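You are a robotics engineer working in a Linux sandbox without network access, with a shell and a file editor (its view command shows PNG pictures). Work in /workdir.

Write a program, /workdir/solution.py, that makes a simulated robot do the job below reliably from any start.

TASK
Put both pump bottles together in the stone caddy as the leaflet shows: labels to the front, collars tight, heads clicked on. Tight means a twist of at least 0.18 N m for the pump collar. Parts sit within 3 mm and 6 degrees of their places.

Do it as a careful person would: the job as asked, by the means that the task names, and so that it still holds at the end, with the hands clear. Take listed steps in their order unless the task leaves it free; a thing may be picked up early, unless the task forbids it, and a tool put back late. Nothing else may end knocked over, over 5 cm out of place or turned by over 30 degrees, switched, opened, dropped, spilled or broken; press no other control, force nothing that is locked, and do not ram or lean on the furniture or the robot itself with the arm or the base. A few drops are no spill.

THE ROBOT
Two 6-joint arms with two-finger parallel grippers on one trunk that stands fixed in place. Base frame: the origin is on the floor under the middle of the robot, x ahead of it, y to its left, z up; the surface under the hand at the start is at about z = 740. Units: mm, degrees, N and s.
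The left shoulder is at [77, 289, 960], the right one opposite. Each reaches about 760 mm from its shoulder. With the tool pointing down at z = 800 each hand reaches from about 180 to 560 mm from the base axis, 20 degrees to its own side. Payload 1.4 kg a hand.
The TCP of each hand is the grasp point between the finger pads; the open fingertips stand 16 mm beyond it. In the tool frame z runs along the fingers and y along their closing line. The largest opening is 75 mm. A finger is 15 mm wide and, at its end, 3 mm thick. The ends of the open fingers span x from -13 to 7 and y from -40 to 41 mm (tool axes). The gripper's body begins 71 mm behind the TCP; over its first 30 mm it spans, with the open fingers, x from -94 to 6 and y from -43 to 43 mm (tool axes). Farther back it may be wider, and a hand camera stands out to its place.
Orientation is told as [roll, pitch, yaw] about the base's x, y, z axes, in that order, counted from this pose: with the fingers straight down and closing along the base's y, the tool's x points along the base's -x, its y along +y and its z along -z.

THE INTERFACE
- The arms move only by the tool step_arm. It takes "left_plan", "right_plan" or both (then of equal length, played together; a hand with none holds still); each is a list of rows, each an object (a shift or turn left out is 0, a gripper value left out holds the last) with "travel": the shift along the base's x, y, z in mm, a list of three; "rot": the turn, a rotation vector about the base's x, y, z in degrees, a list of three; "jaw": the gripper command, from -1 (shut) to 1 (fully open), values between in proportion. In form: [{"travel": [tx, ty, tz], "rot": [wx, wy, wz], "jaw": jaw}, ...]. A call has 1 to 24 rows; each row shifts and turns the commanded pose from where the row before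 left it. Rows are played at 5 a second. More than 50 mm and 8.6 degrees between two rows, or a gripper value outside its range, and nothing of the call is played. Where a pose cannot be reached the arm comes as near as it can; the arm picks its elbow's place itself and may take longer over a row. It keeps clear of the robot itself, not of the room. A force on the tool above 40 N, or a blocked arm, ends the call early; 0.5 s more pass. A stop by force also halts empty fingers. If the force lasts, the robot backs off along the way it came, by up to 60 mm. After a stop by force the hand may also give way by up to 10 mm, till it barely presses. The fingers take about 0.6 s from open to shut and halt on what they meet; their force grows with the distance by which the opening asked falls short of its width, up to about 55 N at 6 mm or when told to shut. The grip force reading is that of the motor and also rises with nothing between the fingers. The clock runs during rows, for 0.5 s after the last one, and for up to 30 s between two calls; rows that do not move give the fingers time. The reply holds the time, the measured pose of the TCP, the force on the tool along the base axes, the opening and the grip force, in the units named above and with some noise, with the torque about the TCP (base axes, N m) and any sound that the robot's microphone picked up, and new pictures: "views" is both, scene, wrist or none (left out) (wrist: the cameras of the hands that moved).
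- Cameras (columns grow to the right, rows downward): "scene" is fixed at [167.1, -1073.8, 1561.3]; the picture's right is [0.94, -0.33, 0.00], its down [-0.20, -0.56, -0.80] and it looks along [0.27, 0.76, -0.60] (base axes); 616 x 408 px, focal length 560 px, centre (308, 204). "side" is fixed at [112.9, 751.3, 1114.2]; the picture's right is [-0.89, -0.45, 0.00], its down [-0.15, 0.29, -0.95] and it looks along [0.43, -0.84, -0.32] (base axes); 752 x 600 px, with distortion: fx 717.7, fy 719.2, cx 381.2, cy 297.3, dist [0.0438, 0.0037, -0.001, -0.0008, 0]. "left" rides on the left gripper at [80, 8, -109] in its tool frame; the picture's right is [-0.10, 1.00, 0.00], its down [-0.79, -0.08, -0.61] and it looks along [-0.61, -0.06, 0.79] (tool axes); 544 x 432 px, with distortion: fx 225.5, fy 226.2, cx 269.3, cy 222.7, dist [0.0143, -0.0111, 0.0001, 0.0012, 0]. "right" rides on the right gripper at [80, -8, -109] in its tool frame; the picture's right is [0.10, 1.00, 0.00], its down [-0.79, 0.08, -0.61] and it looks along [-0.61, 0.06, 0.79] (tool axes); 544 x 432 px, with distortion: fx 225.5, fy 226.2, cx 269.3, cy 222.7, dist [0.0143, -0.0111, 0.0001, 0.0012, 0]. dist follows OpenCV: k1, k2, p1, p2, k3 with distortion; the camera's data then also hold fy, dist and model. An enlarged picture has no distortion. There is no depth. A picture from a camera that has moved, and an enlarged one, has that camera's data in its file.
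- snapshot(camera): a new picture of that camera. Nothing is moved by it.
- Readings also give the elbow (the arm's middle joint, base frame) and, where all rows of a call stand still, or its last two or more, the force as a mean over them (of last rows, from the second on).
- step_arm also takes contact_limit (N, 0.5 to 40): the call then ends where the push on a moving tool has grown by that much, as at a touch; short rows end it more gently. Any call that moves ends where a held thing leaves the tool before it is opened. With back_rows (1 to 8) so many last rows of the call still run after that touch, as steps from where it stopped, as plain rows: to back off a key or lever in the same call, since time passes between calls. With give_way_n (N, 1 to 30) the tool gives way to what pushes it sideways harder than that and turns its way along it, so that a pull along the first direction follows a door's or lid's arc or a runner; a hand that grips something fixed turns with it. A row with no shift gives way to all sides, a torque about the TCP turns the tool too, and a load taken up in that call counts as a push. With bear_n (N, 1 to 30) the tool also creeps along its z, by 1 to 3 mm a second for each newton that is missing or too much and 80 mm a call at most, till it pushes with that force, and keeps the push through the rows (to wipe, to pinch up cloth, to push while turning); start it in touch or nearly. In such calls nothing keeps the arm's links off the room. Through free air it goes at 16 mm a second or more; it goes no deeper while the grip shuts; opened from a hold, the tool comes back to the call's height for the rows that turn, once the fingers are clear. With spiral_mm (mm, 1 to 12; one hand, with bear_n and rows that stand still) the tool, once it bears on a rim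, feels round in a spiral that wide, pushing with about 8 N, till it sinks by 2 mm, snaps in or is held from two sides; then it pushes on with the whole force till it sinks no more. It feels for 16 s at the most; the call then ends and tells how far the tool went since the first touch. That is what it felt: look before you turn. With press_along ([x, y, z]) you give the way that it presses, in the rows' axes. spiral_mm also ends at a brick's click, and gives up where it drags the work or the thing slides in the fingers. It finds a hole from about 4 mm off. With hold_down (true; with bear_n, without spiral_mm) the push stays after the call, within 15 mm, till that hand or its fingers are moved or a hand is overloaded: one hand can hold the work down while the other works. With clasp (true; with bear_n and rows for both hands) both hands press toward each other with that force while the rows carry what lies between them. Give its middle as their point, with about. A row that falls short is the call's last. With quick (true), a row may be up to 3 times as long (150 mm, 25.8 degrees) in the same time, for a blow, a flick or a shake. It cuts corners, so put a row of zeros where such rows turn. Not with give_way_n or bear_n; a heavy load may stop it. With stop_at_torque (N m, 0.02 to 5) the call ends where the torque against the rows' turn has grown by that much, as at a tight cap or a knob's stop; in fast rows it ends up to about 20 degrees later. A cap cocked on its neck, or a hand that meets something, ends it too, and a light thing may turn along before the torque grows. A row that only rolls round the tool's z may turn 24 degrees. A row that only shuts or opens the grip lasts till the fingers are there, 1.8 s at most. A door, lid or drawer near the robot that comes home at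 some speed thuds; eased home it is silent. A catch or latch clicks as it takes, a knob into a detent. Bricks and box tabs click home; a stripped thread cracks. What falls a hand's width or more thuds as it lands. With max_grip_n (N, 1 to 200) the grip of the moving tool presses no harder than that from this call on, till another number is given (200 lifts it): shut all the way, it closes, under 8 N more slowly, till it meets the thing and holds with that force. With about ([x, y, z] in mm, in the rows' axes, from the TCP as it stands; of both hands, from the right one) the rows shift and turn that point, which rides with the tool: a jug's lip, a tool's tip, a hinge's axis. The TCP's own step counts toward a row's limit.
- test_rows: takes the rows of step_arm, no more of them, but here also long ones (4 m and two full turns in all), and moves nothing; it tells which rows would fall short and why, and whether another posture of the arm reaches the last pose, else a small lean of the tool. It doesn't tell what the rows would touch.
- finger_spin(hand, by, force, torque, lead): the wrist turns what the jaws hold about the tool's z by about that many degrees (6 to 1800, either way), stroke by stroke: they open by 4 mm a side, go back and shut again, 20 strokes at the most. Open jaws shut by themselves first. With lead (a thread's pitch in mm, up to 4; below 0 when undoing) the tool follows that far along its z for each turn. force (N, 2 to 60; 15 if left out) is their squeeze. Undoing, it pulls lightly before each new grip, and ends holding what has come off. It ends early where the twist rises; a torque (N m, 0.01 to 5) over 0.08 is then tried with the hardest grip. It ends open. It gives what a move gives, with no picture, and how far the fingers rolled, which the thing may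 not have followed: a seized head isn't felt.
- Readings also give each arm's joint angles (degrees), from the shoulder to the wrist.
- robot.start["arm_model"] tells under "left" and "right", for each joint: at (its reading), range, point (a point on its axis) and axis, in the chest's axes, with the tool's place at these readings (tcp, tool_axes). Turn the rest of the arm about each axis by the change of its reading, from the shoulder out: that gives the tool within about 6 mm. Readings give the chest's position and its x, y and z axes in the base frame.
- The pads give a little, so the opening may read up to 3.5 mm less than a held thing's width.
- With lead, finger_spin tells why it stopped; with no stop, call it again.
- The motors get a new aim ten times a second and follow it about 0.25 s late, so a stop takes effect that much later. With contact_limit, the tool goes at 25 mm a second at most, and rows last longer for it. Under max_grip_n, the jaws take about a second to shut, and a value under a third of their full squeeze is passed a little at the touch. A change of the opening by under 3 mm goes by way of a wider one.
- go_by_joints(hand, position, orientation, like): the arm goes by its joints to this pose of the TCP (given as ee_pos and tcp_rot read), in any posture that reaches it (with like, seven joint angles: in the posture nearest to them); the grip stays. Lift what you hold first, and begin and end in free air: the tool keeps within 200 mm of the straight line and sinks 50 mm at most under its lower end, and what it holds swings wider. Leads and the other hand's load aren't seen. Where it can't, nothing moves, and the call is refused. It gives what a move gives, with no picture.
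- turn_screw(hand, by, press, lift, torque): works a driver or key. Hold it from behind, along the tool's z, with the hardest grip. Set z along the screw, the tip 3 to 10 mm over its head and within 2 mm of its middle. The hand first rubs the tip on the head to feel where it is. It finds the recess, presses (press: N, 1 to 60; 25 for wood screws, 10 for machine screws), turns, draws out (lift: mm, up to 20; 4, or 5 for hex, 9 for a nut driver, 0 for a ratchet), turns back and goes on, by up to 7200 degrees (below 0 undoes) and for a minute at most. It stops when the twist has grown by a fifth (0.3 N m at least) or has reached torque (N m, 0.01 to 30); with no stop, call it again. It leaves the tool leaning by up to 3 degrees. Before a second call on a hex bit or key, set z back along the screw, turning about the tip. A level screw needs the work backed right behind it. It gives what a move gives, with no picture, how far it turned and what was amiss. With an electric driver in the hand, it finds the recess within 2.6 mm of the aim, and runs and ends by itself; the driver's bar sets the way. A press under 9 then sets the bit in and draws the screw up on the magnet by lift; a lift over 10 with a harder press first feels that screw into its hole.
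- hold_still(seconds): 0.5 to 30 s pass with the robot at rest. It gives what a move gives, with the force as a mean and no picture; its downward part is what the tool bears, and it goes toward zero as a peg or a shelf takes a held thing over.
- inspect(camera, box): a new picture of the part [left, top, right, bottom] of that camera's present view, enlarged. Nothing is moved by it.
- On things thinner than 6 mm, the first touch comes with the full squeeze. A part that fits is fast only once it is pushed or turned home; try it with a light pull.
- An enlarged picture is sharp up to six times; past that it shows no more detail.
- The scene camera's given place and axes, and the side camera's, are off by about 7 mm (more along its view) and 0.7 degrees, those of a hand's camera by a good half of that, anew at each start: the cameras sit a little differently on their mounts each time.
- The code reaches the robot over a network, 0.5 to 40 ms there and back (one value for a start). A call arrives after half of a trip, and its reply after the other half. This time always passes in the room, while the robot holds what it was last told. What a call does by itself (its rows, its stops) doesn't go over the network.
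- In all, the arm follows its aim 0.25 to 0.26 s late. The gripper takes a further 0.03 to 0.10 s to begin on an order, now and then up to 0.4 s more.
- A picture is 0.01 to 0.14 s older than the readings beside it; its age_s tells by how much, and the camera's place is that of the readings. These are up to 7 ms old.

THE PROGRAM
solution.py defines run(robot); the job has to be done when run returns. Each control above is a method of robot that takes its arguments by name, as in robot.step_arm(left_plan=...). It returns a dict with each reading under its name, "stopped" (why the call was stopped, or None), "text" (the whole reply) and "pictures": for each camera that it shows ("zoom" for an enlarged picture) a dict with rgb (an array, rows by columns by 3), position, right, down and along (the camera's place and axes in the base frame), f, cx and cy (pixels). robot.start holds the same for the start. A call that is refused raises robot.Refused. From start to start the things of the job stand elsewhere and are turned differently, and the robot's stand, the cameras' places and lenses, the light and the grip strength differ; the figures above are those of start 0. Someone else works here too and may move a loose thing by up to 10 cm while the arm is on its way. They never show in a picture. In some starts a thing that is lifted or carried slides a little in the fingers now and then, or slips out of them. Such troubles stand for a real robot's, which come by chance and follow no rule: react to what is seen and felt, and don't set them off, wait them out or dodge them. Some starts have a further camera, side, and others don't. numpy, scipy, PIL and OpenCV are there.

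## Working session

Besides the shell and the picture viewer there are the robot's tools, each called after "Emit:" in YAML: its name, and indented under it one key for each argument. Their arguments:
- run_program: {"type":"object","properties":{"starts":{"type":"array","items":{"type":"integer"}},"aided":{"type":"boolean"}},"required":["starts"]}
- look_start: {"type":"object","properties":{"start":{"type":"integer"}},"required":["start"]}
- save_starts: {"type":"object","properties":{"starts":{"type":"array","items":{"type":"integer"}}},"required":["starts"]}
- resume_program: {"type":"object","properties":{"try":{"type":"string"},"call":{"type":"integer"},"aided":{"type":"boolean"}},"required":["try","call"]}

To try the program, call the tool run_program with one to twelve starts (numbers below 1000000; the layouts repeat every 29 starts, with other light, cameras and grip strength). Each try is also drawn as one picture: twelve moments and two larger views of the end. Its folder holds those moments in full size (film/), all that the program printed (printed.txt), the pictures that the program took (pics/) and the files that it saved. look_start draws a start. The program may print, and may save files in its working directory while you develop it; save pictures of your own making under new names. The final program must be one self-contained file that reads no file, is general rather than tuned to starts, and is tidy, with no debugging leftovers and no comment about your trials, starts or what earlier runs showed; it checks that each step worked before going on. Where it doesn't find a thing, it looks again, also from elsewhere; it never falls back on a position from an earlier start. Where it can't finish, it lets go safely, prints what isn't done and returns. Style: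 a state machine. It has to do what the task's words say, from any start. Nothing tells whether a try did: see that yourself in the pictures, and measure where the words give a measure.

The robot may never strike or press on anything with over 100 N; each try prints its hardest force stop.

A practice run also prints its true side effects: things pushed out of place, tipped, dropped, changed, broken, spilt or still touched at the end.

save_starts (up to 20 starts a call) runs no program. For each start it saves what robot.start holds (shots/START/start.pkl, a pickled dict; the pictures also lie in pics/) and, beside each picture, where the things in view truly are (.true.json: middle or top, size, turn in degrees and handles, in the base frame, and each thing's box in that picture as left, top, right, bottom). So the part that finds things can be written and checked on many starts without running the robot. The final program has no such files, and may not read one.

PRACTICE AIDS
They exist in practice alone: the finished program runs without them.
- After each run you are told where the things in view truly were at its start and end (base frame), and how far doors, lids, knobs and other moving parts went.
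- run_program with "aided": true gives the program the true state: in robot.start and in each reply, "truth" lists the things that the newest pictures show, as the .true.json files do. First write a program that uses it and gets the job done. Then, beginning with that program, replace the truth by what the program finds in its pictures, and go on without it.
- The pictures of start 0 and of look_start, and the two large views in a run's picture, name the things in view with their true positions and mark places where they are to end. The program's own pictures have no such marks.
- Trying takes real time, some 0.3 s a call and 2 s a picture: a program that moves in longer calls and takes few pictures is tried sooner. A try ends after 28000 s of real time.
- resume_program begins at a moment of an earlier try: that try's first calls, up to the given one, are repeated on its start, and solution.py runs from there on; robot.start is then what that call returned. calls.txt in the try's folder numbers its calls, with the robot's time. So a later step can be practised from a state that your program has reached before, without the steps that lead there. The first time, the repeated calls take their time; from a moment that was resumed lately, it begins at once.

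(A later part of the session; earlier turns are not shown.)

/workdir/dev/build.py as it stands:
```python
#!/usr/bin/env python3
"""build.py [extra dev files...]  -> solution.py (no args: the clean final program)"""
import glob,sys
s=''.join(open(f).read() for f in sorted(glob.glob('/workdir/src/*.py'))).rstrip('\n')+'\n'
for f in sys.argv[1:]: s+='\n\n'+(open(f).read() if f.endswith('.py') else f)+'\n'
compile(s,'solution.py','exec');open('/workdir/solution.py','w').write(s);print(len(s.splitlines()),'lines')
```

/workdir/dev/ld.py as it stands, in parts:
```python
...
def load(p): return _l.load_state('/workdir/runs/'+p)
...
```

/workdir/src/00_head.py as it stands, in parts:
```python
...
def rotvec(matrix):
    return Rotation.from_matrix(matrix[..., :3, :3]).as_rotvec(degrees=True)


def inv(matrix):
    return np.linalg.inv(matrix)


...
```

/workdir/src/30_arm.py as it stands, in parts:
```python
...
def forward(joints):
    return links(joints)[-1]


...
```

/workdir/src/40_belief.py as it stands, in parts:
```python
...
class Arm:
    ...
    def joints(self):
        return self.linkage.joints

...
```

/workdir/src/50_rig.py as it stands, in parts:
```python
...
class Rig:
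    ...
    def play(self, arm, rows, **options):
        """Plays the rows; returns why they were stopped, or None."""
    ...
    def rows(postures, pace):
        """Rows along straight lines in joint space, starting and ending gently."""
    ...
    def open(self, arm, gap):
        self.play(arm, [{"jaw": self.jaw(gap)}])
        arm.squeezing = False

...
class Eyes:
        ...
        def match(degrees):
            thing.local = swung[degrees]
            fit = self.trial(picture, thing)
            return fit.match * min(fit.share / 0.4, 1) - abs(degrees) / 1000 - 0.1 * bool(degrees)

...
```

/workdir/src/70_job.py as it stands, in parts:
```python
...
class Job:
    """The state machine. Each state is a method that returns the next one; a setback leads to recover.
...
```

Emit:
run_program:
  starts: [14]
  aided: true

```text
start 14: the program ran to its end; ended at 23 s after 21 calls; force stops 0; side effects: none; picture: runs/027_start14/film.png
truly, at the start (base frame, mm): stone caddy middle [534.0, -132.0, 756.0], turned 121.0 degrees; hand wash bottle middle [451.0, 47.0, 794.0], turned -61.0 degrees; pump barrel middle [473.0, -348.0, 751.0], turned -165.0 degrees; pump spring middle [477.0, -495.0, 753.0], turned 44.0 degrees; pump piston middle [314.0, -168.0, 764.0], turned 25.0 degrees; dish soap bottle middle [616.0, 57.0, 794.0], turned -145.0 degrees; pump barrel middle [383.0, -461.0, 751.0], turned -91.0 degrees; pump spring middle [390.0, -358.0, 753.0], turned 35.0 degrees; pump piston middle [430.0, -558.0, 764.0], turned 106.0 degrees; pump collar middle [361.0, -79.0, 755.0], turned -119.0 degrees; pump head middle [467.0, 167.0, 752.0], turned -33.0 degrees; pump collar middle [350.0, 137.0, 755.0], turned -86.0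 degrees; pump head middle [361.0, 241.0, 752.0], turned -69.0 degrees; pump stand middle [572.0, -365.0, 778.0], turned -90.0 degrees
truly, at the end (base frame, mm): stone caddy middle [534.0, -132.0, 756.0], turned 121.0 degrees; hand wash bottle middle [451.0, 47.0, 794.0], turned -61.0 degrees; pump barrel middle [473.0, -348.0, 751.0], turned -165.0 degrees; pump spring middle [477.0, -495.0, 753.0], turned 44.0 degrees; pump piston middle [314.0, -168.0, 764.0], turned 25.0 degrees; dish soap bottle middle [616.0, 57.0, 794.0], turned -145.0 degrees; pump barrel middle [383.0, -461.0, 751.0], turned -91.0 degrees; pump spring middle [390.0, -358.0, 753.0], turned 35.0 degrees; pump piston middle [430.0, -558.0, 764.0], turned 106.0 degrees; pump collar middle [361.0, -79.0, 755.0], turned -119.0 degrees; pump head middle [467.0, 167.0, 752.0], turned -33.0 degrees; pump collar middle [350.0, 137.0, 755.0], turned -86.0 degrees; pump head middle [361.0, 241.0, 752.0], turned -69.0 degrees; leaflet middle [808.0, -246.0, 873.0], turned -83.0 degrees
.0, 80.1, 86.0, 90.0, 0.0] [-4.0, -0.7, -3.1] [0.07, -0.05, 0.07] 
[0, 0, 80, 76, -13, -75] -> [  0.3  -0.1  80.1  75.7 -12.6 -74.6] [0.3, 0.0, 0.0, 80.1, 75.7, 77.4, -74.6] [-2.3, -0.7, -4.5] [0.04, -0.04, -0.05] 
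[0, 0, 80, 80, -13, -75] -> [  0.    0.2  79.6  79.9 -13.  -74.8] [0.0, 0.2, 0.0, 79.7, 79.9, 77.1, -74.8] [2.1, 0.5, 3.7] [-0.03, 0.0, 0.0] 
[0, 0, 80, 83, -13, -75] -> [ -0.1   0.1  80.   82.8 -12.9 -75.3] [-0.1, 0.1, 0.0, 79.9, 82.8, 77.1, -75.3] [-3.3, 0.3, -3.4] [0.01, -0.07, -0.04] 
[0, 0, 80, 86, -13, -75] -> [  0.    0.3  79.5  86.  -12.9 -75.1] [0.0, 0.3, 0.0, 79.6, 86.0, 77.0, -75.2] [-1.9, 0.3, -1.7] [-0.03, -0.04, 0.02] 
[26, 40, 30, 72, -13, -75] -> [ 26.   40.5  29.6  71.3 -13.  -74.8] [26.0, 40.4, 0.0, 29.7, 71.3, 77.0, -74.8] [-6.5, -2.5, -5.3] [0.05, -0.09, 0.06] 
[26, 40, 30, 76, -13, -75] -> [ 25.9  39.9  30.   75.6 -13.1 -74.9] [25.9, 40.0, 0.0, 29.9, 75.6, 77.0, -74.9] [-4.1, -1.9, -2.9] [0.01, -0.09, 0.0] 
[26, 40, 30, 80, -13, -75] -> [ 26.2  40.5  29.3  79.3 -12.8 -74.9] [26.2, 40.7, 0.0, 28.9, 79.5, 77.2, -74.9] [3.6, 2.9, 1.5] [0.06, -0.13, 0.02] 
[26, 40, 30, 83, -13, -75] -> [ 26.   40.2  29.5  79.9 -13.  -74.9] [26.0, 40.2, 0.0, 29.6, 79.8, 77.0, -74.9] [-7.0, -2.0, -5.7] [0.2, -0.4, -0.09] 
[26, 40, 30, 86, -13, -75] -> [ 26.2  40.5  29.2  79.9 -12.9 -74.9] [26.2, 40.6, 0.0, 29.1, 80.0, 77.1, -74.8] [-5.6, -3.0, -6.6] [0.36, -0.77, 0.01] 
[26, 40, 30, 76, 0, 0] -> [26.  40.  30.1 76.1 -0.  -0. ] [26.0, 40.0, 0.0, 30.1, 76.1, 90.0, 0.0] [5.8, 2.3, 3.1] [-0.08, 0.05, 0.01] 
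[26, 40, 30, 80, 0, 0] -> [25.9 40.2 29.4 79.9 -0.2 -0.1] [25.9, 40.2, 0.0, 29.4, 79.9, 89.9, 0.0] [-5.3, -1.9, -3.6] [0.1, -0.08, 0.0] 
[26, 40, 30, 83, 0, 0] -> [26.  40.  30.4 80.1 -0.  -0.1] [26.0, 40.2, 0.0, 29.9, 80.3, 90.0, 0.0] [3.4, 2.3, 0.2] [0.19, -0.29, 0.01] 
[26, 40, 30, 86, 0, 0] -> [26.1 39.4 31.  81.1  0.1  0. ] [26.1, 39.4, 0.0, 31.0, 81.1, 90.1, 0.0] [2.2, 1.1, -1.2] [0.26, -0.5, 0.04] 
[26, 40, 50, 60, 0, 0] -> [26.  40.8 48.4 61.2 -0.2 -0.1] [26.0, 40.9, 0.0, 48.3, 61.3, 89.9, -0.1] [5.0, 2.9, 2.3] [-0.03, 0.04, -0.03] 
[26, 40, 40, 60, 0, 0] -> [26.  39.6 40.5 59.7 -0.  -0.2] [26.0, 39.6, 0.0, 40.5, 59.6, 90.0, -0.1] [-7.4, -2.9, -3.4] [0.03, -0.08, 0.0] 
[26, 40, 26, 60, 0, 0] -> [26.1 39.8 25.8 59.8  0.1 -0. ] [26.1, 40.0, 0.0, 25.3, 60.0, 90.1, 0.0] [-4.6, -2.2, -3.1] [-0.02, -0.06, 0.01] 
[26, 40, 22, 60, 0, 0] -> [26.  40.5 21.8 60.5  0.  -0.1] [26.0, 40.2, 0.0, 22.5, 60.1, 90.1, -0.1] [6.1, 3.4, 2.8] [-0.03, 0.1, 0.03]
```

```bash
cd /workdir; head -c 1500 runs/027_start14/printed.txt; echo; ls exp dev
```

```text
{'at': [-10.78, 4.67, 0.0, 92.83, 82.14, 90.16, -10.93], 'range': [[-148.0, 173.0], [-88.0, 118.0], [0.0, 0.0], [2.0, 175.0], [-88.0, 88.0], [2.0, 178.0], [-118.0, 118.0]], 'point': [[60.0, -300.0, -40.9], [79.7, -303.7, 0.0], [79.7, -303.7, 0.0], [100.8, -307.7, 263.1], [347.1, -354.7, 290.6], [386.3, -362.2, 216.9], [347.7, -354.9, 181.3]], 'axis': [[0.0, 0.0, 1.0], [0.1871, 0.9823, 0.0], [0.0, 0.0, 0.0], [0.1871, 0.9823, 0.0], [0.1871, 0.9823, 0.0], [-0.9823, 0.1871, -0.0063], [0.0057, -0.0039, -1.0]], 'slides': [False, False, False, False, False, False, False], 'tcp': [304.5, -355.5, 50.1], 'tool_axes': [[-1.0, -0.0025, -0.0056], [-0.0025, 1.0, -0.0039], [0.0057, -0.0039, -1.0]]}
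[0, 0, 80, 76, 0, 0] -> [-0.4  0.1 79.9 76.6 -0.3 -0.4] [-0.4, 0.0, 0.0, 79.9, 76.6, 89.7, -0.4] [-0.6, -0.1, -0.6] [-0.06, 0.01, 0.02] 
[0, 0, 80, 80, 0, 0] -> [-0.2 -0.3 80.  80.2 -0.2 -0.4] [-0.2, -0.2, 0.0, 79.9, 80.2, 89.8, -0.4] [-0.4, 1.3, -0.2] [-0.02, 0.02, -0.01] 
[0, 0, 80, 83, 0, 0] -> [-0.1 -0.3 80.  83.  -0.1 -0.3] [-0.1, -0.3, 0.0, 80.0, 83.0, 89.8, -0.4] [1.2, 0.0, 2.4] [0.01, 0.0, -0.01] 
[0, 0, 80, 86, 0, 0] -> [-0.  -0.3 80.1 86.  -0.  -0. ] [0.0, -0.3, 0.0, 80.1, 86.0, 90.0, 0.0] [-4.0, -0.7, -3.1] [0.07, -0.05, 0.07] 
[0, 0, 80, 76, -13, -75] -> [  0.3  -0.1  80.1  75.7 -12.6 -74.6] [0.3, 0.0, 0.0, 80.1, 75.7, 77.4, -74.6] [-2.3, -0.7, -4.5] [0.04, -0.04, -0.05] 
[0, 0, 80, 80, -13, -75] -> [  0.    0.2  79.6  79.9 -13.  -74.8] [0.0, 0.2, 0.0, 79.7, 79.9, 77.1, -74.8] [2.1, 0
dev:
B
L
R
aid.py
build.py
errs.py
fake.py
layouts.py
ld.py
lg.py
lib.py
lint.py
mon.sh
mont.py
ov.sh
params.json
params.py
shapefit.py
springs.py
state.py
sub.py
t.py
t1.py
top.py
trace.py
truecam.py
truecam2.py
wrap.py

exp:
base0.py
e1.py
e10.py
e11.py
e2.py
e3.py
e4.py
e5.py
e6.py
e7.py
e8.py
e9.py
h.py
j4.py
```

```bash
cd /workdir; ls runs/026_start14/pics | sed -n '100,106p'; cat runs/026_start14/pics/480_zoom.json | head -c 700; echo; cat dev/truecam2.py | head -60; du -sh runs; df -h . | tail -1
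```

```text
051_zoom.png
052_zoom.json
052_zoom.png
053_zoom.json
053_zoom.png
054_zoom.json
054_zoom.png
{"position": [557.0, -170.6, 1036.2], "right": [-0.9154, -0.2908, -0.2787], "down": [-0.3935, 0.4988, 0.7722], "along": [-0.0856, 0.8165, -0.571], "f": 566.5, "cx": 81.5, "cy": 562.0, "age_s": 0.024}
# joint refinement of cameras (wide+zoom) and things
import sys;sys.path.insert(0,'/workdir/dev')
from truecam import *
for run in sys.argv[1:]:
    L,tr=load(run);cams=pickle.load(open(f'runs/{run}/cams.pkl','rb'))
    things=[list(true_pose(t)) for t in tr if t['name'] in KIND and t['name'] not in('pump barrel','pump spring')]
    for reach in (4,3,2,2,1.5):
        n=len(things)*3;A=np.eye(n)*200;b=np.zeros(n)
        for i,(C,q) in cams.items():
            ps=[Picture(pic(L[i])),Picture(pic(L[i+1]))]
            for rep in range(2):
                J=[];O=[];D=[]
                for p in ps:
                    for j,(k,T) in enumerate(things):
                        pl=inv(C)@T;c=apply(pl,SH[k].middle)
                        if c[2]<30 or not p.holds(p.pixels(c),-60): continue
                        cov=[(SH[k2],inv(C)@T2,1) for k2,T2 in things if T2 is not T and norm(T2[:3,3]-T[:3,3])<250]+[(HANDBOX,np.eye(4),0)]
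                        t=Trace(p,SH[k],pl,cov,int(np.clip(900*SH[k].radius/c[2],20,300)))
                        if len(t.pixels)<5: continue
                        J.append(t.slopes(np.eye(4)));o=np.zeros((len(t.pixels),n));o[:,3*j:3*j+3]=t.slopes(pl)[:,[0,1,5]];O.append(o);D.append(t.measure(reach))
                J=np.vstack(J);O=np.vstack(O);d,s=np.hstack(D);x=np.zeros(6)
                for it in range(4):
                    w=s/(s+.1)/(1+((d-J@x)/(reach*.35))**2)**2
                    G=np.linalg.solve(J.T@(J*w[:,None])+np.eye(6)*.01,(J*w[:,None]).T);x=G@d
                C=C@inv(screw(x))
            cams[i]=C,((abs(d)<.7)&(s>.04)).mean()
            O=O-J@(G@O);d=d-J@x;A+=O.T@(O*w[:,None]);b+=O.T@(w*d)
        for t,x in zip(things,np.linalg.solve(A,b).reshape(-1,3)): t[1]=t[1]@screw(np.array([x[0],x[1],0,0,0,x[2]]))
    pickle.dump(cams,open(f'runs/{run}/cams.pkl','wb'));print(run,np.median([q for C,q in cams.values()]),[(k,T[:2,3]) for k,T in things[:3]])
    if run=='004_start0':
        X,Y=np.meshgrid(np.arange(-105,105,.2)+.1,np.arange(52,-52,-.2)-.1);acc=[]
        for i,(C,q) in cams.items():
            if q<.8: continue
            p=Picture(pic(L[i+1]));p.camera=C;px=p.project(apply(things[0][1],np.dstack([X,Y,X*0+32])));acc.append(p.sample(px)[...,1].astype(np.uint8))
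        im=np.clip(np.median(acc,0)*2,0,255).astype(np.uint8);im=np.dstack([im]*3)
        for x in range(-100,101,10): cv2.line(im,(int((x+105)*5),0),(int((x+105)*5),520),(0,0,255) if x%50==0 else (0,160,0),1)
        for y in range(-50,51,10): cv2.line(im,(0,int((52-y)*5)),(1050,int((52-y)*5)),(0,0,255) if y==0 else (0,160,0),1)
        cv2.imwrite('tmp/a.png',im);m=np.median(acc,0)
        for prof,co in ((m[200:260].mean(0),X[0]),(m[:,250:320].mean(1),Y[:,0]),(m[:,730:800].mean(1),Y[:,0])):
            g=np.gradient(prof);print([(round(co[k],1),round(g[k],1)) for k in range(1,len(g)-1) if abs(g[k])>1.2 and abs(g[k])>=max(abs(g[k-1]),abs(g[k+1]))].__repr__().replace('np.float64',''))
6.1G	runs
/dev/vda        252G  7.7G   74G  10% /
```

```bash
cd /workdir; export OMP_NUM_THREADS=1 OPENBLAS_NUM_THREADS=1; cat > tmp/s.py <<'E'
from dev.ld import *
import glob,os,re,sys
np.set_printoptions(precision=1,suppress=True,linewidth=200)
for run in sys.argv[1:]:
  D={}
  for l in open(f'runs/{run}/log.txt'):
    m=re.match(r'\[(\d+) .*? (\w+) at .*TRUE d=\[(.*?)\]',l)
    if m and m.group(2) not in('head','barrel','caddy','stand'): D[int(m.group(1))]=np.array(m.group(3).split(),float)
  print(run)
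  for f in sorted(glob.glob(f'runs/{run}/st/*'),key=lambda f:int(f.split('/')[-1].split('_')[0]))[1:42]:
    if not('grasp' in f or 'choose' in f): continue
    n=int(f.split('/')[-1].split('_')[0]);j=load(f[5:]);a=j.arm
    if a.name!='right': continue
    d=D[max(k for k in D if k<=n)]
    R=a.shoulder@forward(a.joints);T=a.tool.pose
    print(f.split('/')[-1][:7],a.joints.round(),'rot base',rotvec(T@inv(R)),'tool',rotvec(inv(R)@T),'pos',T[:3,3]-d*[1,1,0]-R[:3,3],'off',a.linkage.offsets)
E
python -m tmp.s 026_start14 026_start8
```

```text
026_start14
74_gras [ 29.  58.  56.  59. -57. -86.] rot base [-2.9  3.   1.2] tool [-3.3  1.1  2.6] pos [  3.2 -11.8  -8.5] off [ 0.4  0.2 -0.2  4.2  1.3 -0.3]
97_choo [27. 58. 46. 75. 55. 95.] rot base [-3.7  3.1  1.6] tool [ 1.1 -1.9 -4.6] pos [ 1.4 -4.4 -1.4] off [ 0.5  0.1  0.3  4.2  1.9 -0.3]
138_gra [ 17.  44. 108.  26.  28. -86.] rot base [-2.6  4.1  1.3] tool [-3.4  1.5 -3.4] pos [ 5.5 -5.8  1.5] off [ 0.5  0.1  0.1  4.3  1.7 -0.3]
159_cho [  9.  19. 113.  -9. -18. -10.] rot base [-1.5  4.1  0.2] tool [-0.6  4.3  0.5] pos [  2.7  -2.8 -16.7] off [ 0.6  0.1 -0.2  4.4  1.4 -0.1]
166_gra [-36.  20. 137.  -1. -14. -33.] rot base [1.7 4.  0.9] tool [-2.   4.  -0.1] pos [ 2.6  7.2 -7.1] off [ 0.6  0.3  0.   4.3  1.3 -0.2]
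192_cho [ 46.  42.  91.  33.  58. -99.] rot base [-4.3  2.1  0.6] tool [-1.8  1.  -4.4] pos [ 8.8 -2.9 -0.7] off [ 0.5  0.3 -0.   4.3  1.3 -0.1]
199_gra [-26.  44.  92.  24.   7.  27.] rot base [1.2 4.4 0.9] tool [ 2.4  3.6 -1.7] pos [ 0.3 11.  -6.2] off [ 0.6  0.6 -0.   4.3  1.3 -0.1]
221_cho [14. 50. 43. 66.  6. 27.] rot base [-2.4  4.   0.8] tool [ 2.8  3.4 -1.7] pos [-3.3 -5.2 -6.8] off [ 0.6  0.6 -0.1  4.3  1.4 -0.1]
227_gra [-12.  27. 122.  26.  11.  84.] rot base [-0.2  4.4  1.2] tool [ 4.  -0.6 -2. ] pos [-0.6  4.9 -3.8] off [ 0.5  0.6 -0.1  4.3  1.3 -0.2]
251_cho [25. 51. 42. 71.  2. 20.] rot base [-3.1  3.5  1. ] tool [ 2.4  3.8 -1.5] pos [-2.4 -8.5 -5.5] off [ 0.6  0.7 -0.2  4.3  1.3 -0.2]
257_gra [-38.  42.  93.  29. -14. -46.] rot base [1.8 4.3 0.9] tool [-2.7  3.9 -0.1] pos [ 0.6 13.2 -5.5] off [ 0.5  0.5 -0.2  4.3  1.4 -0.2]
278_cho [14. 48. 46. 64.  2. 12.] rot base [-2.5  4.1  0.8] tool [ 1.9  4.2 -1.4] pos [-3.6 -4.8 -6. ] off [ 0.5  0.6 -0.2  4.4  1.4 -0.2]
284_gra [ 31.  13. 140.   9.  10.  37.] rot base [-3.4  3.1  0.9] tool [ 3.3  2.7 -2. ] pos [  1.4 -12.2  -3.9] off [ 0.5  0.6 -0.3  4.3  1.4 -0.2]
306_cho [ 24.  43.  54.  65. -14. -41.] rot base [-3.4  3.3  0.8] tool [-2.   4.4 -0.2] pos [ 0.5 -9.7 -5.9] off [ 0.5  0.7 -0.2  4.3  1.4 -0.2]
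313_gra [ 40.  27. 126.   1.  10.  27.] rot base [-4.   2.5  0.7] tool [ 2.8  3.3 -2. ] pos [  5.1 -14.3  -7.6] off [ 0.5  0.7 -0.3  4.3  1.4 -0.2]
335_cho [16. 43. 55. 59. 15. 41.] rot base [-2.5  4.   0.7] tool [ 3.4  2.6 -2.3] pos [-1.8 -4.9 -7.1] off [ 0.5  0.7 -0.3  4.4  1.3 -0.2]
393_cho [ 10.  57.  27.  77. -25. -72.] rot base [-2.4  4.2  0.8] tool [-4.   2.7  0.8] pos [-1.5 -4.1 -9. ] off [ 0.5  0.7 -0.5  4.5  1.4 -0.2]
404_cho [58. 41. 87. 29. -5. 40.] rot base [-4.7  1.1  0.8] tool [ 3.9  2.8 -0.9] pos [  3.6 -17.9  -9.1] off [ 0.5  0.7 -0.5  4.5  1.4 -0.2]
410_gra [59. 60. 63. 38.  9. 35.] rot base [-4.9  1.   0.8] tool [ 3.6  2.9 -2. ] pos [  9.5 -19.5  -9. ] off [ 0.5  0.9 -0.6  4.5  1.4 -0.2]
433_cho [26. 43. 54. 65.  9. 38.] rot base [-3.2  3.5  0.8] tool [ 3.5  2.8 -1.9] pos [-1.3 -7.1 -6.3] off [ 0.5  1.  -0.6  4.5  1.4 -0.2]
445_cho [ 27.  55.  31.  76. -13. -76.] rot base [-3.8  3.2  0.7] tool [-4.2  2.8 -0.2] pos [ 0.3 -8.6 -8.6] off [ 0.4  1.  -0.6  4.5  1.4 -0.2]
456_cho [ 24.  43.  36.  80. -12. -74.] rot base [-3.5  2.9  0.5] tool [-3.5  2.8 -0.4] pos [ 1.6 -7.3 -8.7] off [ 0.5  1.  -0.5  4.4  1.4 -0.2]
026_start8
192_gra [ 19.  47. 103.  49.  20. -39.] rot base [-1.1  4.5 -0.7] tool [-3.3  3.2 -1.1] pos [ 0.8 -8.2  4.4] off [-0.1  0.1 -0.4  4.7 -0.8  0.1]
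215_cho [ 21.  33.  86.  22. -43. -48.] rot base [-1.8  5.4  0.1] tool [-3.3  2.6  4. ] pos [  0.7  -9.2 -14. ] off [ 0.   0.2 -0.5  4.8 -0.4  0.5]
222_gra [-18.  62.  62.  61.  -8.  13.] rot base [ 2.3  4.6 -0.7] tool [0.3 5.1 1.3] pos [-0.7  4.1  2. ] off [ 0.1  0.4 -0.6  4.9 -0.6  0.7]
245_cho [ 22.  18. 125. -22. -60. -33.] rot base [-1.9  5.5  0.6] tool [-2.1  2.1  5. ] pos [  7.3  -7.9 -14.7] off [ 0.   0.5 -0.7  5.  -0.6  0.7]
251_gra [22. 43. 93. 26. 22. 57.] rot base [-0.8  5.2 -0.3] tool [ 3.6  3.6 -1.3] pos [  1.1 -10.1  -8.6] off [-0.   0.6 -0.7  5.3 -0.8  0.6]
276_cho [ 29.  51.  41.  65. -17. -44.] rot base [-2.2  5.3 -0.3] tool [-4.   3.5  2.1] pos [ -3.3 -13.5 -10.8] off [-0.   0.9 -1.   5.4 -0.9  0.6]
283_gra [ 17.  37. 103.  29.  11.  61.] rot base [-0.4  5.3 -0.5] tool [ 4.   3.5 -0.3] pos [ 0.4 -7.9 -6. ] off [-0.   0.9 -1.   5.4 -1.   0.6]
308_cho [40. 37. 65. 65. 10. 53.] rot base [-3.   4.7 -0.5] tool [ 4.   3.9 -0.4] pos [  3.2 -16.8  -6.3] off [-0.1  1.  -0.9  5.6 -0.9  0.5]
315_gra [ 16.   3. 153.  -4.  -7. -18.] rot base [-0.7  5.6 -0.2] tool [-2.3  5.   1.2] pos [-1.2 -7.7 -9.9] off [-0.1  0.8 -0.7  5.5 -0.9  0.5]
338_cho [34. 47. 48. 60. 16. 35.] rot base [-2.2  5.  -0.3] tool [ 2.5  4.8 -0.8] pos [ -0.3 -14.  -10.5] off [-0.1  0.8 -0.7  5.6 -0.9  0.5]
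343_gra [ 15.  63.  51.  52. -16. -64.] rot base [-0.8  5.5 -0.5] tool [-4.9  1.8  2.1] pos [-6.6 -7.9 -6.9] off [-0.1  0.9 -0.8  5.6 -0.8  0.5]
366_cho [43. 37. 63. 70. 18. 72.] rot base [-3.1  4.4 -0.4] tool [ 4.8  2.2 -1.2] pos [  3.  -17.6  -5.9] off [-0.1  0.8 -0.8  5.6 -0.8  0.4]
373_gra [63. 60. 64. 29. 12. 25.] rot base [-4.8  3.1 -0.2] tool [ 2.1  5.3 -0.7] pos [ 10.2 -23.3 -13.6] off [-0.1  1.1 -0.8  5.7 -0.8  0.5]
396_cho [34. 45. 50. 57. 11. 23.] rot base [-2.6  5.1 -0.3] tool [ 1.8  5.4 -0.5] pos [  1.6 -15.1 -11.7] off [-0.1  1.1 -0.8  5.7 -0.9  0.5]
456_cho [ 27.  57.  29.  74. -27. -64.] rot base [-2.2  5.3 -0.4] tool [-4.5  1.9  3. ] pos [ -3.6 -12.8 -10. ] off [-0.1  1.2 -1.2  5.9 -0.7  0.4]
469_cho [57. 41. 80. 47. 10. 76.] rot base [-4.5  3.4 -0.5] tool [ 5.4  1.7 -0.4] pos [  7.9 -21.   -8.2] off [-0.1  1.2 -1.2  6.  -0.7  0.4]
475_gra [57. 54. 74. 43. 12. 74.] rot base [-4.4  3.5 -0.6] tool [ 5.3  2.  -0.5] pos [  9.7 -23.1  -7.9] off [-0.1  1.2 -1.1  6.  -0.7  0.4]
497_cho [40. 37. 62. 66.  8. 35.] rot base [-3.   4.7 -0.6] tool [2.7 4.9 0. ] pos [  1.3 -16.2  -6.4] off [-0.1  1.2 -1.2  6.  -0.7  0.4]
553_cho [ 41.  40.  58.  78. -12. -95.] rot base [-3.6  4.2 -0.7] tool [-5.3 -0.5  1.9] pos [  0.6 -18.4  -6.7] off [-0.1  1.3 -1.1  5.9 -0.7  0.5]
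559_gra [61. 66. 59. 12. 21. 24.] rot base [-4.8  3.3 -0.1] tool [ 2.1  5.2 -1.6] pos [ 10.4 -19.4 -19.4] off [-0.1  1.3 -1.1  5.9 -0.8  0.5]
```

```bash
cd /workdir; cat > exp/j4.py <<'E'
def run(robot):
    job=Job(robot);a=job.scene.arms[1];rig=job.rig
    def go(q):
        rig.play(a,rig.rows([a.aim,q],1.0));a.aim=np.array(q,float);r=rig.reply
        print(q,'->',a.joints.round(1).tolist(),r['right_ft_torque'],'OOR' if 'out of reach' in r['text'] else '')
    def relax():
        r=rig.reply
        try:
            r=robot.go_by_joints(hand='right',position=r['right_ee_pos'],orientation=r['right_tcp_rot'],like=r['right_joint angles'])
            print('relax',r['time']-rig.reply['time'],r['right_joint angles'],r['right_ft_torque'],r['stopped']);a.aim=a.joints
        except robot.Refused as e: print('refused',e)
    go([26,40,30,86,0,0]);relax();go([26,40,40,60,0,0]);relax();relax();go([26,40,40,60,0,0])
    go([26,52,28,86,0,0]);go([26,45,50,87,0,0]);go([26,30,65,87,0,0]);go([26,0,100,87,0,0]);go([26,0,100,95,0,0]);relax();go([26,0,100,70,0,0])
    go([0,0,80,20,87,0]);go([0,0,80,20,-87,0]);go([0,0,80,20,0,117]);go([0,0,80,20,0,-117]);go([0,0,120,-87,0,0])
E
python dev/build.py exp/j4.py
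```

```text
2385 lines
```

Emit:
run_program:
  starts: [8]
  aided: true

```text
start 8: the program ran to its end; ended at 39 s after 19 calls; force stops 0; side effects: none; picture: runs/028_start8/film.png
truly, at the start (base frame, mm): stone caddy middle [466.0, -25.0, 756.0], turned 172.0 degrees; hand wash bottle middle [521.0, 123.0, 794.0], turned -59.0 degrees; pump barrel middle [443.0, -374.0, 751.0], turned 57.0 degrees; pump spring middle [451.0, -182.0, 753.0], turned 83.0 degrees; pump piston middle [575.0, -158.0, 764.0], turned 86.0 degrees; dish soap bottle middle [572.0, 242.0, 794.0], turned -110.0 degrees; pump barrel middle [335.0, -335.0, 751.0], turned 152.0 degrees; pump spring middle [507.0, -165.0, 753.0], turned -143.0 degrees; pump piston middle [317.0, -227.0, 764.0], turned -19.0 degrees; pump collar middle [333.0, 92.0, 755.0], turned -64.0 degrees; pump head middle [430.0, 216.0, 752.0], turned 120.0 degrees; pump collar middle [343.0, 170.0, 755.0], turned -59.0 degrees; pump head middle [344.0, 331.0, 752.0], turned -123.0 degrees; pump stand middle [572.0, -265.0, 778.0], turned -90.0 degrees
truly, at the end (base frame, mm): stone caddy middle [466.0, -25.0, 756.0], turned 172.0 degrees; hand wash bottle middle [521.0, 123.0, 794.0], turned -59.0 degrees; pump barrel middle [443.0, -374.0, 751.0], turned 57.0 degrees; pump spring middle [451.0, -182.0, 753.0], turned 83.0 degrees; pump piston middle [575.0, -158.0, 764.0], turned 86.0 degrees; dish soap bottle middle [572.0, 242.0, 794.0], turned -110.0 degrees; pump barrel middle [335.0, -335.0, 751.0], turned 152.0 degrees; pump spring middle [507.0, -165.0, 753.0], turned -143.0 degrees; pump piston middle [317.0, -227.0, 764.0], turned -19.0 degrees; pump collar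 middle [333.0, 92.0, 755.0], turned -64.0 degrees; pump head middle [430.0, 216.0, 752.0], turned 120.0 degrees; pump collar middle [343.0, 170.0, 755.0], turned -59.0 degrees; pump head middle [344.0, 331.0, 752.0], turned -123.0 degrees
[26, 40, 30, 86, 0, 0] -> [26.2, 38.8, 32.1, 79.8, 0.2, 0.1] [0.28, -0.48, -0.06] 
relax 0.7 [26.2, 39.1, 0.0, 31.5, 79.3, 90.4, 0.0] [0.02, -0.03, -0.06] None
[26, 40, 40, 60, 0, 0] -> [26.0, 39.9, 40.0, 60.3, 0.0, -0.1] [-0.04, 0.01, -0.04] 
relax 0.8000000000000003 [26.0, 39.9, 0.0, 39.8, 60.4, 90.1, -0.1] [-0.02, -0.01, -0.02] None
relax 1.5000000000000004 [26.0, 39.9, 0.0, 39.8, 60.4, 90.1, -0.1] [-0.05, 0.01, -0.03] None
[26, 40, 40, 60, 0, 0] -> [26.1, 40.3, 39.5, 60.5, 0.1, -0.1] [0.01, 0.02, 0.01] 
[26, 52, 28, 86, 0, 0] -> [26.0, 51.5, 29.3, 77.0, 0.0, 0.0] [0.55, -0.97, -0.01] 
[26, 45, 50, 87, 0, 0] -> [26.1, 45.4, 49.4, 81.4, 0.0, 0.1] [0.36, -0.68, 0.04] 
[26, 30, 65, 87, 0, 0] -> [26.2, 30.6, 63.9, 83.6, 0.0, 0.3] [0.25, -0.44, -0.01] 
[26, 0, 100, 87, 0, 0] -> [26.2, 0.1, 99.9, 86.2, 0.0, 0.5] [0.1, -0.04, 0.02] 
[26, 0, 100, 95, 0, 0] -> [26.2, 0.0, 100.0, 86.2, -0.1, 0.3] [0.1, -0.17, -0.06] OOR
relax 0.6999999999999993 [26.3, 0.2, 0.0, 99.8, 86.1, 90.0, 0.3] [0.05, -0.04, 0.03] None
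[26, 0, 100, 70, 0, 0] -> [26.0, 0.2, 99.6, 70.6, -0.0, -0.0] [0.02, -0.01, 0.1] 
[0, 0, 80, 20, 87, 0] -> [0.4, -0.2, 81.2, 16.7, 87.1, -2.4] [0.01, -0.01, 0.03] 
[0, 0, 80, 20, -87, 0] -> [-0.1, -0.3, 81.3, 16.9, -87.0, 2.4] [0.01, 0.01, -0.04] 
[0, 0, 80, 20, 0, 117] -> [-0.1, -0.1, 80.2, 19.7, -0.0, 116.7] [-0.03, 0.01, 0.04] 
[0, 0, 80, 20, 0, -117] -> [-0.2, -0.0, 80.0, 20.1, -0.3, -117.1] [0.05, 0.08, -0.02] 
[0, 0, 120, -87, 0, 0] -> [-0.1, -0.1, 120.1, -86.6, -0.1, -0.4] [0.01, 0.06, -0.02]
```

```bash
cd /workdir; W=170 dev/R 026_start8 103 186 | grep -v blob | cut -d']' -f1,2- | sed -E 's/ t[0-9]+ c[0-9]+//' | grep -v "caddy at" | head -120
```

```text
[103] left 1 rows [0 0 0] {'max_grip_n': 55} -> [570. 242.9 849.1] F [-2. -0.5 -0.3] T [0.03, 0.02, -0.02] gap 32.1 56.0 
[104] left 4 rows [ 0.8 -0.2 40.5] -> [571.4 243.6 888.3] F [ 5.3 -1.3 -0.1] T [0.03, 0.06, 0.0] gap 32.1 55.7 
[105] fit 69 left green m0.69 s0.83 x5 step [ 2. 11.6 2.4 5.5 -1.3 0.8] scale 3.1
[105] green at [579.8 241. 835.1] tilt 5.7 yaw -109.1 TRUE d=[ 0.8 -0. 2.1] tilt 1 yaw -104.0
[105] == carry
[106] left 19 rows [-159. -258.1 12.1] -> [411.8 -12.6 901.7] F [ 3.4 -2.5 -0.1] T [0.04, 0.01, 0.0] gap 32.1 56.0 
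[107] fit 70 left green m0.77 s0.81 x0 step [ 0.2 2.2 -0.1 1. -0.1 0.6] scale 3.2
[107] green at [413.9 -24.4 847.5] tilt 6.5 yaw 173.2 TRUE d=[ 0.9 -0.4 3.5] tilt 0 yaw 178.0
[107] == insert
[108] left 4 rows [-0.4 0.2 -5. ] -> [411.6 -14. 896.8] F [-5.9 5.3 -2.2] T [-0.04, 0.02, -0.02] gap 32.1 55.9 
[109] fit 71 left caddy m1.00 s0.50 x1 step [ 1. -0.9 1. -0.1 -0. 0.1] scale 2.0
[109] fit 72 left green m0.64 s0.82 x1 step [ 0.3 1.8 -0.1 1.2 -0.2 0.1] scale 2.7
[109] green at [416. -21.5 841.9] tilt 1.1 yaw 172.4 TRUE d=[-0. -2.5 1.9] tilt 6 yaw 177.0
[110] left 1 rows [-0.7 0.4 -3. ] -> [410.2 -14.1 894.2] F [-5.8 6. -2.1] T [-0.01, 0.0, -0.03] gap 32.1 56.2 
[111] left 1 rows [ 0.3 0.3 -0.4] -> [409.8 -13.5 893.5] F [ 1.4 -0.8 0.9] T [0.0, 0.05, -0.02] gap 32.1 55.6 
[112] left 1 rows [ 0.5 0.1 -0.1] -> [410.6 -13.6 893.9] F [ 2.3 -2.2 0.4] T [0.01, 0.06, 0.02] gap 32.1 55.7 
[113] left 1 rows [ 0.1 0.1 -6.2] -> [411.1 -13. 887.5] F [ 1.4 -0.4 0.4] T [0.03, 0.05, 0.02] gap 32.1 55.8 
[114] fit 73 left caddy m0.97 s0.51 x3 step [-0.5 -0.7 1. -0. 0.3 0. ] scale 2.1
[114] fit 74 left green m0.69 s0.81 x1 step [ 0.3 0.9 -0. 0.7 -0.3 -0. ] scale 2.7
[114] green at [414.7 -19.8 832.3] tilt 0.7 yaw 172.3 TRUE d=[-0.3 -2.8 2.3] tilt 8 yaw 177.0
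[115] fit 75 scene caddy m0.99 s0.52 x0 step [-0.3 -0.6 0.6 -0.1 0. 0. ] scale 2.6
[115] fit 76 scene green m0.56 s0.86 x2 step [-1.2 -3.3 2.2 -0.1 -0.1 0.4] scale 2.7
[116] fit 77 side caddy m1.00 s0.64 x0 step [ 0.5 3.4 1.3 0.2 -0.1 0.1] scale 3.3
[116] fit 78 side green m0.70 s0.85 x3 step [-0.3 0.9 0. -0. 0. 1.7] scale 3.4
[116] green at [415.2 -20.1 832.2] tilt 0.5 yaw 173.6 TRUE d=[ 0.2 -3.1 2.2] tilt 8 yaw 177.0
[117] left 1 rows [ 0.2 0.2 -2.6] -> [411.3 -12.9 885. ] F [-5.7 6.3 -1.4] T [0.02, -0.04, 0.03] gap 32.1 55.7 
[118] left 12 rows [-0.1 -0. -9.1] -> [409.5 -11.6 879.8] F [ 3.1 -2.7 7.4] T [0.25, 0.22, 0.04] gap 32.1 55.8 
[119] left 2 rows [ 0.1 -0. 9.4] -> [411.1 -11.4 882. ] F [-4. 3.7 -2.2] T [0.01, -0.03, 0.03] gap 32.1 55.6 
[120] fit 79 left caddy m0.95 s0.50 x3 step [-0.7 -0.4 0.8 -0. 0.4 0.1] scale 2.1
[120] fit 80 left green m0.71 s0.82 x0 step [ 0.2 0.2 0. 0.2 -0.2 -0.1] scale 2.7
[120] green at [415.2 -18.7 826.8] tilt 0.8 yaw 172.3 TRUE d=[ 0.2 -2.7 1.8] tilt 9 yaw 175.0
[121] fit 81 scene caddy m1.00 s0.53 x0 step [-0.2 -1. 0.8 -0.1 0.1 -0. ] scale 2.7
[121] fit 82 scene green m0.57 s0.76 x2 step [-1.5 -4.4 3.4 -0.4 -0.2 0.1] scale 2.8
[122] fit 83 side caddy m1.00 s0.64 x0 step [ 0.5 3.1 1.2 0.2 -0. 0.1] scale 3.3
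[122] fit 84 side green m0.88 s0.88 x6 step [0.3 7.1 0.7 0.1 0.1 0.4] scale 3.4
[122] green at [415.4 -19.5 825.7] tilt 0.7 yaw 172.6 TRUE d=[ 0.4 -3.5 0.7] tilt 9 yaw 175.0
[123] left 1 rows [ 0.3 -0.1 -0.5] -> [411.5 -12.5 883.5] F [ 5.4 -5.4 -0.1] T [0.0, 0.03, -0.02] gap 32.1 55.8 
[124] left 24 rows [-0.1 0. -7.5] -> [410. -11.2 880.2] F [-3.1 2.7 1.6] T [0.05, 0.07, 0.0] gap 32.1 56.3 
[125] left 2 rows [ 0.1 -0. 9.7] -> [412. -13.3 887.6] F [-4. 2.8 -0.6] T [-0.03, 0.01, -0.03] gap 32.1 56.2 
[126] fit 85 left caddy m0.96 s0.51 x1 step [ 0.1 -0.6 0.1 -0.1 -0.1 0.1] scale 2.1
[126] fit 86 left green m0.72 s0.82 x0 step [ 0.2 -0.1 0.4 0.1 -0.2 -0. ] scale 2.7
[126] green at [416.8 -21.6 831.1] tilt 0.2 yaw 172.4 TRUE d=[ 0.8 -3.6 1.1] tilt 8 yaw 175.0
[127] fit 87 scene caddy m0.99 s0.54 x0 step [-0.2 -0.8 0.7 -0.1 0. -0. ] scale 2.7
[127] fit 88 scene green m0.53 s0.79 x2 step [-0.6 -3.8 2.8 -0.4 -0.2 -0.1] scale 2.8
[128] fit 89 side caddy m1.00 s0.62 x0 step [ 0.4 2.6 1. 0.2 -0.1 0.1] scale 3.3
[128] fit 90 side green m0.67 s0.85 x2 step [-0.5 -3. -0. 0. -0. 0.6] scale 3.4
[128] green at [416.9 -21.3 831.7] tilt 0.2 yaw 172.7 TRUE d=[ 0.9 -3.3 1.7] tilt 8 yaw 175.0
[129] left 1 rows [-0.2 0.3 -4.6] -> [411.8 -13.7 883.3] F [-3.2 2.3 -1.6] T [0.0, -0.02, 0.02] gap 32.1 55.6 
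[130] left 1 rows [-0.1 0.5 -0.6] -> [411.3 -13.1 882.8] F [ 1.1 -0.3 1.4] T [0.01, -0.02, 0.01] gap 32.1 55.6 
[131] left 1 rows [ 0.1 0.2 -0.4] -> [411.5 -12.9 882.6] F [ 0.1 -0.6 0.7] T [-0.05, 0.0, 0.05] gap 32.1 56.4 
[132] left 24 rows [-0.1 0.2 -7.8] -> [409.9 -10.7 879.2] F [ 1.9 -1.6 9.2] T [0.22, 0.17, 0.0] gap 32.1 55.5 
[133] left 2 rows [ 0.1 -0.1 10.3] -> [411.1 -12.7 884.8] F [-5.7 5.5 -1.4] T [-0.09, -0.03, -0.02] gap 32.1 55.9 
[134] fit 91 left caddy m0.96 s0.50 x1 step [-0.1 -0.5 0. -0. 0. 0.1] scale 2.1
[134] fit 92 left green m0.71 s0.82 x0 step [ 0.2 -0.2 0.1 -0. -0.2 -0. ] scale 2.7
[134] green at [415.5 -20.6 829.2] tilt 0.1 yaw 172.5 TRUE d=[ 0.5 -3.6 1.2] tilt 9 yaw 175.0
[135] fit 93 scene caddy m0.99 s0.54 x0 step [-0.2 -0.8 0.8 -0.1 0.1 -0. ] scale 2.7
[135] fit 94 scene green m0.52 s0.75 x2 step [-0.2 -2.9 2.1 -0.3 -0.3 -0.1] scale 2.8
[136] fit 95 side caddy m0.98 s0.64 x0 step [ 0.4 2.5 1. 0.1 -0. 0.1] scale 3.3
[136] fit 96 side green m0.69 s0.85 x1 step [-0.6 -4.2 -0.9 0. 0. 0.5] scale 3.4
[136] green at [415.5 -20.4 829.5] tilt 0.1 yaw 172.7 TRUE d=[ 0.5 -3.4 1.5] tilt 9 yaw 175.0
[137] left 1 rows [ 0.2 0.1 -3.5] -> [410.7 -11.5 882. ] F [ 0.9 -0.5 1.4] T [-0.01, 0.01, -0.04] gap 32.1 56.2 
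[138] left 1 rows [ 0.3 -0.4 -0.3] -> [410.7 -11.9 881.9] F [-2.5 3.5 -0.8] T [-0.03, -0.03, -0.01] gap 32.1 55.8 
[139] left 1 rows [ 0.4 -0.3 -0.3] -> [411.1 -11.6 881.9] F [-3.8 4.1 -0.2] T [0.02, -0.03, -0.01] gap 32.1 55.9 
[140] left 1 rows [ 0.2 -0.4 -0.3] -> [410.7 -11.8 881.5] F [-3.3 3.5 -0.2] T [0.0, 0.0, -0.01] gap 32.1 55.7 
[141] left 24 rows [ 0.3 -0.3 -7.6] -> [410.3 -12.1 878.4] F [-1.6 -0.9 9.1] T [0.21, 0.22, 0.05] gap 32.1 55.8 
[142] left 2 rows [ 0.1 -0. 10.1] -> [412.2 -13.7 882.4] F [-4.6 3.8 -1.4] T [-0.05, 0.05, 0.03] gap 32.1 55.5 
[143] fit 97 left caddy m0.95 s0.50 x4 step [-0.5 -1. 0.1 -0.1 0.2 -0. ] scale 2.1
[143] fit 98 left green m0.77 s0.83 x1 step [ 0.3 -1.7 0. -0.9 -0.2 0. ] scale 2.7
[143] green at [416.3 -20.5 827.3] tilt 0.9 yaw 172.3 TRUE d=[ 1.3 -2.5 1.3] tilt 10 yaw 174.0
[144] fit 99 scene caddy m0.99 s0.53 x0 step [-0.2 -0.7 0.7 -0.1 0. -0. ] scale 2.7
[144] fit 100 scene green m0.58 s0.75 x2 step [-0.2 -3.1 2. -0.5 -0.3 -0.2] scale 2.8
[145] fit 101 side caddy m0.98 s0.65 x0 step [ 0.4 2.6 1. 0.1 -0. 0.1] scale 3.3
[145] fit 102 side green m0.81 s0.86 x5 step [0.5 5.1 0.1 0.2 0.3 0. ] scale 3.4
[145] green at [416.1 -21.2 826.2] tilt 0.7 yaw 172.4 TRUE d=[ 1.1 -3.2 0.2] tilt 10 yaw 174.0
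[146] left 1 rows [ 0.4 1.3 -1.5] -> [411.6 -11.8 880.6] F [ 4.7 -4.2 0.9] T [0.09, 0.08, 0.08] gap 32.1 55.4 
[147] left 1 rows [ 0.2 -0. 0.5] -> [411.3 -11.2 880.7] F [ 1.6 -3.3 0.9] T [0.03, 0.08, 0.0] gap 32.1 55.6 
[148] left 1 rows [ 0.3 -0.3 0.4] -> [411.3 -11.1 880.6] F [ 2.6 -2.1 0.6] T [0.06, 0.03, 0.03] gap 32.1 55.5 
[149] left 1 rows [ 0.3 -0.3 0.5] -> [412.2 -12.2 882.7] F [-2.3 1.6 -1.1] T [0.04, 0.07, 0.0] gap 32.1 55.6 
[150] left 24 rows [-0.1 0.2 -7.9] -> [410.9 -11. 879.1] F [-2.1 0.3 6.1] T [0.16, 0.19, 0.0] gap 32.1 55.4 
[150] SETBACK insert the green does not go in
[150] == recover
[151] left 1 rows [0 0 0] -> [410.9 -10.9 879.2] F [ 0.4 -1.2 6.4] T [0.17, 0.18, 0.01] gap 32.1 55.9 
[152] left 3 rows [-1.8 1. 27.2] -> [412.4 -11.7 900.8] F [ 0.8 -0.8 -2.4] T [-0.03, -0.02, 0.02] gap 32.1 55.8 
[153] fit 103 left caddy m0.99 s0.50 x0 step [-0.3 -0.2 0.8 0.1 0. 0.1] scale 2.0
[154] fit 104 scene caddy m1.00 s0.52 x0 step [ 0.3 -0.5 0.5 -0.2 0. -0.2] scale 2.6
[155] fit 105 side caddy m1.00 s0.64 x0 step [ 0.4 2.3 0.9 0.1 -0.1 0.1] scale 3.3
[163] fit 106 left green m0.74 s0.82 x2 step [-0.6 -5.8 0.2 -4.1 0.4 0.3] scale 3.3
[163] green at [416.7 -17.8 844.6] tilt 4.1 yaw 172.1 TRUE d=[ 1.7 -1.8 1.6] tilt 9 yaw 174.0
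[163] KNOWN {} lea[830 41]t3 cad[467 -26]t3 sta[ 574 -267]t3 col[343 169]t3 col[333 91]t3 hea[344 331]t3 hea[431 215]t3 pis[ 317 -229]t3 spr[ 508 -166]t3 spr[ 45
[163] == carry
[163] MOVE green green left hold 0 cost 0.02 final True lean 14.56 from [417. -18. 845.] to [416. -20.] pick [-43. 48. 54. 71. 8. 51.]
[163] == carry
[164] left 3 rows [-1.3 1.5 -0.7] -> [411.8 -8.9 899.4] F [ 2.5 -2.4 0.4] T [0.02, 0.01, 0.02] gap 32.1 56.1 
[165] fit 107 left green m0.91 s0.81 x1 step [-0.3 -1.4 -0.4 -1.3 0.2 0.3] scale 3.2
[165] green at [416. -17.6 843.1] tilt 1.8 yaw 172.5 TRUE d=[ 1. -1.6 1.1] tilt 6 yaw 174.0
[165] == insert
[166] left 1 rows [ 1. -0.1 -2.7] -> [412.3 -9.4 897.1] F [ 2.8 -3.2 -0.5] T [0.04, -0.02, 0.05] gap 32.1 55.8 
[167] fit 108 left caddy m0.96 s0.51 x0 step [ 0.1 0.3 0.6 0.1 -0. 0. ] scale 1.9
[167] fit 109 left green m0.93 s0.80 x0 step [-0.2 1. -0.3 0.4 0.1 0.3] scale 2.5
[167] green at [416.1 -19.9 840.9] tilt 0.2 yaw 172.3 TRUE d=[ 1.1 -1.9 0.9] tilt 5 yaw 174.0
[168] left 1 rows [-0. -0.5 -2.6] -> [412.3 -10.2 895.8] F [-3.3 2.3 0.5] T [0.02, 0.01, 0.02] gap 32.1 55.9 
[169] left 1 rows [ 0. 0. -0.5] -> [412.3 -10.3 895.9] F [-3.4 2. -1.5] T [-0.01, -0.01, 0.01] gap 32.1 55.6 
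[170] left 1 rows [ 0. 0.1 -0.6] -> [412. -9.4 894.7] F [ 1.2 -1.9 1.1] T [0.05, 0.06, -0.02] gap 32.1 55.9 
[171] left 1 rows [ 0.1 -0.3 -6.1] -> [412.1 -10.6 889.7] F [-4.3 3.5 -0.3] T [0.02, -0.01, -0.05] gap 32.1 55.6 
[172] fit 110 left caddy m0.99 s0.53 x3 step [ 0.6 -0.2 -0.4 0.1 -0.4 -0.1] scale 2.0
[172] fit 111 left green m0.93 s0.82 x0 step [-0.2 0.2 -0.2 0. 0.1 0.3] scale 2.5
[172] green at [416.2 -20.7 833. ] tilt 0.3 yaw 172.5 TRUE d=[ 1.2 -2.7 0. ] tilt 5 yaw 174.0
[173] fit 112 scene caddy m1.00 s0.53 x0 step [-0.2 -0.8 0.5 -0.1 0.1 -0. ] scale 2.6
[173] fit 113 scene green m0.87 s0.69 x2 step [-1. -4.5 3. -0.6 0.1 -0.1] scale 2.7
[173] green at [416.1 -20.3 833. ] tilt 0.7 yaw 172.4 TRUE d=[ 1.1 -2.3 0. ] tilt 5 yaw 174.0
[174] fit 114 side caddy m1.00 s0.62 x0 step [ 0.3 2.4 0.9 0.1 -0. 0. ] scale 3.3
[174] fit 115 side green m0.79 s0.85 x3 step [-0.8 -1.7 0.5 0.1 0.4 0.2] scale 3.4
[174] green at [416.3 -19.6 833.7] tilt 0.6 yaw 172.7 TRUE d=[ 1.3 -1.6 0.7] tilt 5 yaw 174.0
[175] left 1 rows [ 0.1 0.1 -4.2] -> [411.3 -10. 885.1] F [ 1.2 -1.4 -0.1] T [0.01, 0.02, 0.05] gap 32.1 56.2 
[176] left 1 rows [ 0.4 -0.1 -0.1] -> [413.2 -10.6 885.6] F [ 3.5 -3. 1.1] T [0.05, 0.01, -0.01] gap 32.1 56.0 
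[177] left 1 rows [-0.4 0.1 -0.3] -> [413. -10.6 885.3] F [-0.7 0.8 -0.1] T [-0.02, -0.01, -0.02] gap 32.1 56.0 
[178] left 12 rows [-0.4 0.2 -9.2] -> [412.3 -11.9 876.4] F [ 1.1 -0.2 0.6] T [-0.01, 0.02, -0.01] gap 32.1 56.3 
[179] left 12 rows [-0.1 0. -9. ] -> [411.7 -11.4 866.8] F [ 2.1 -1.1 0.5] T [-0.04, 0.03, 0.03] gap 32.1 55.6 
[180] left 12 rows [-0.1 0. -9. ] -> [411.7 -11.5 860.2] F [ 2.4 -1.1 4.2] T [-0.08, 0.1, -0.07] gap 32.1 55.8 
[181] left 1 rows [0 0 0] -> [411.4 -10.5 859.2] F [-0.1 0.2 1.3] T [-0.03, 0.04, -0.02] gap 45.9 0.2 
```

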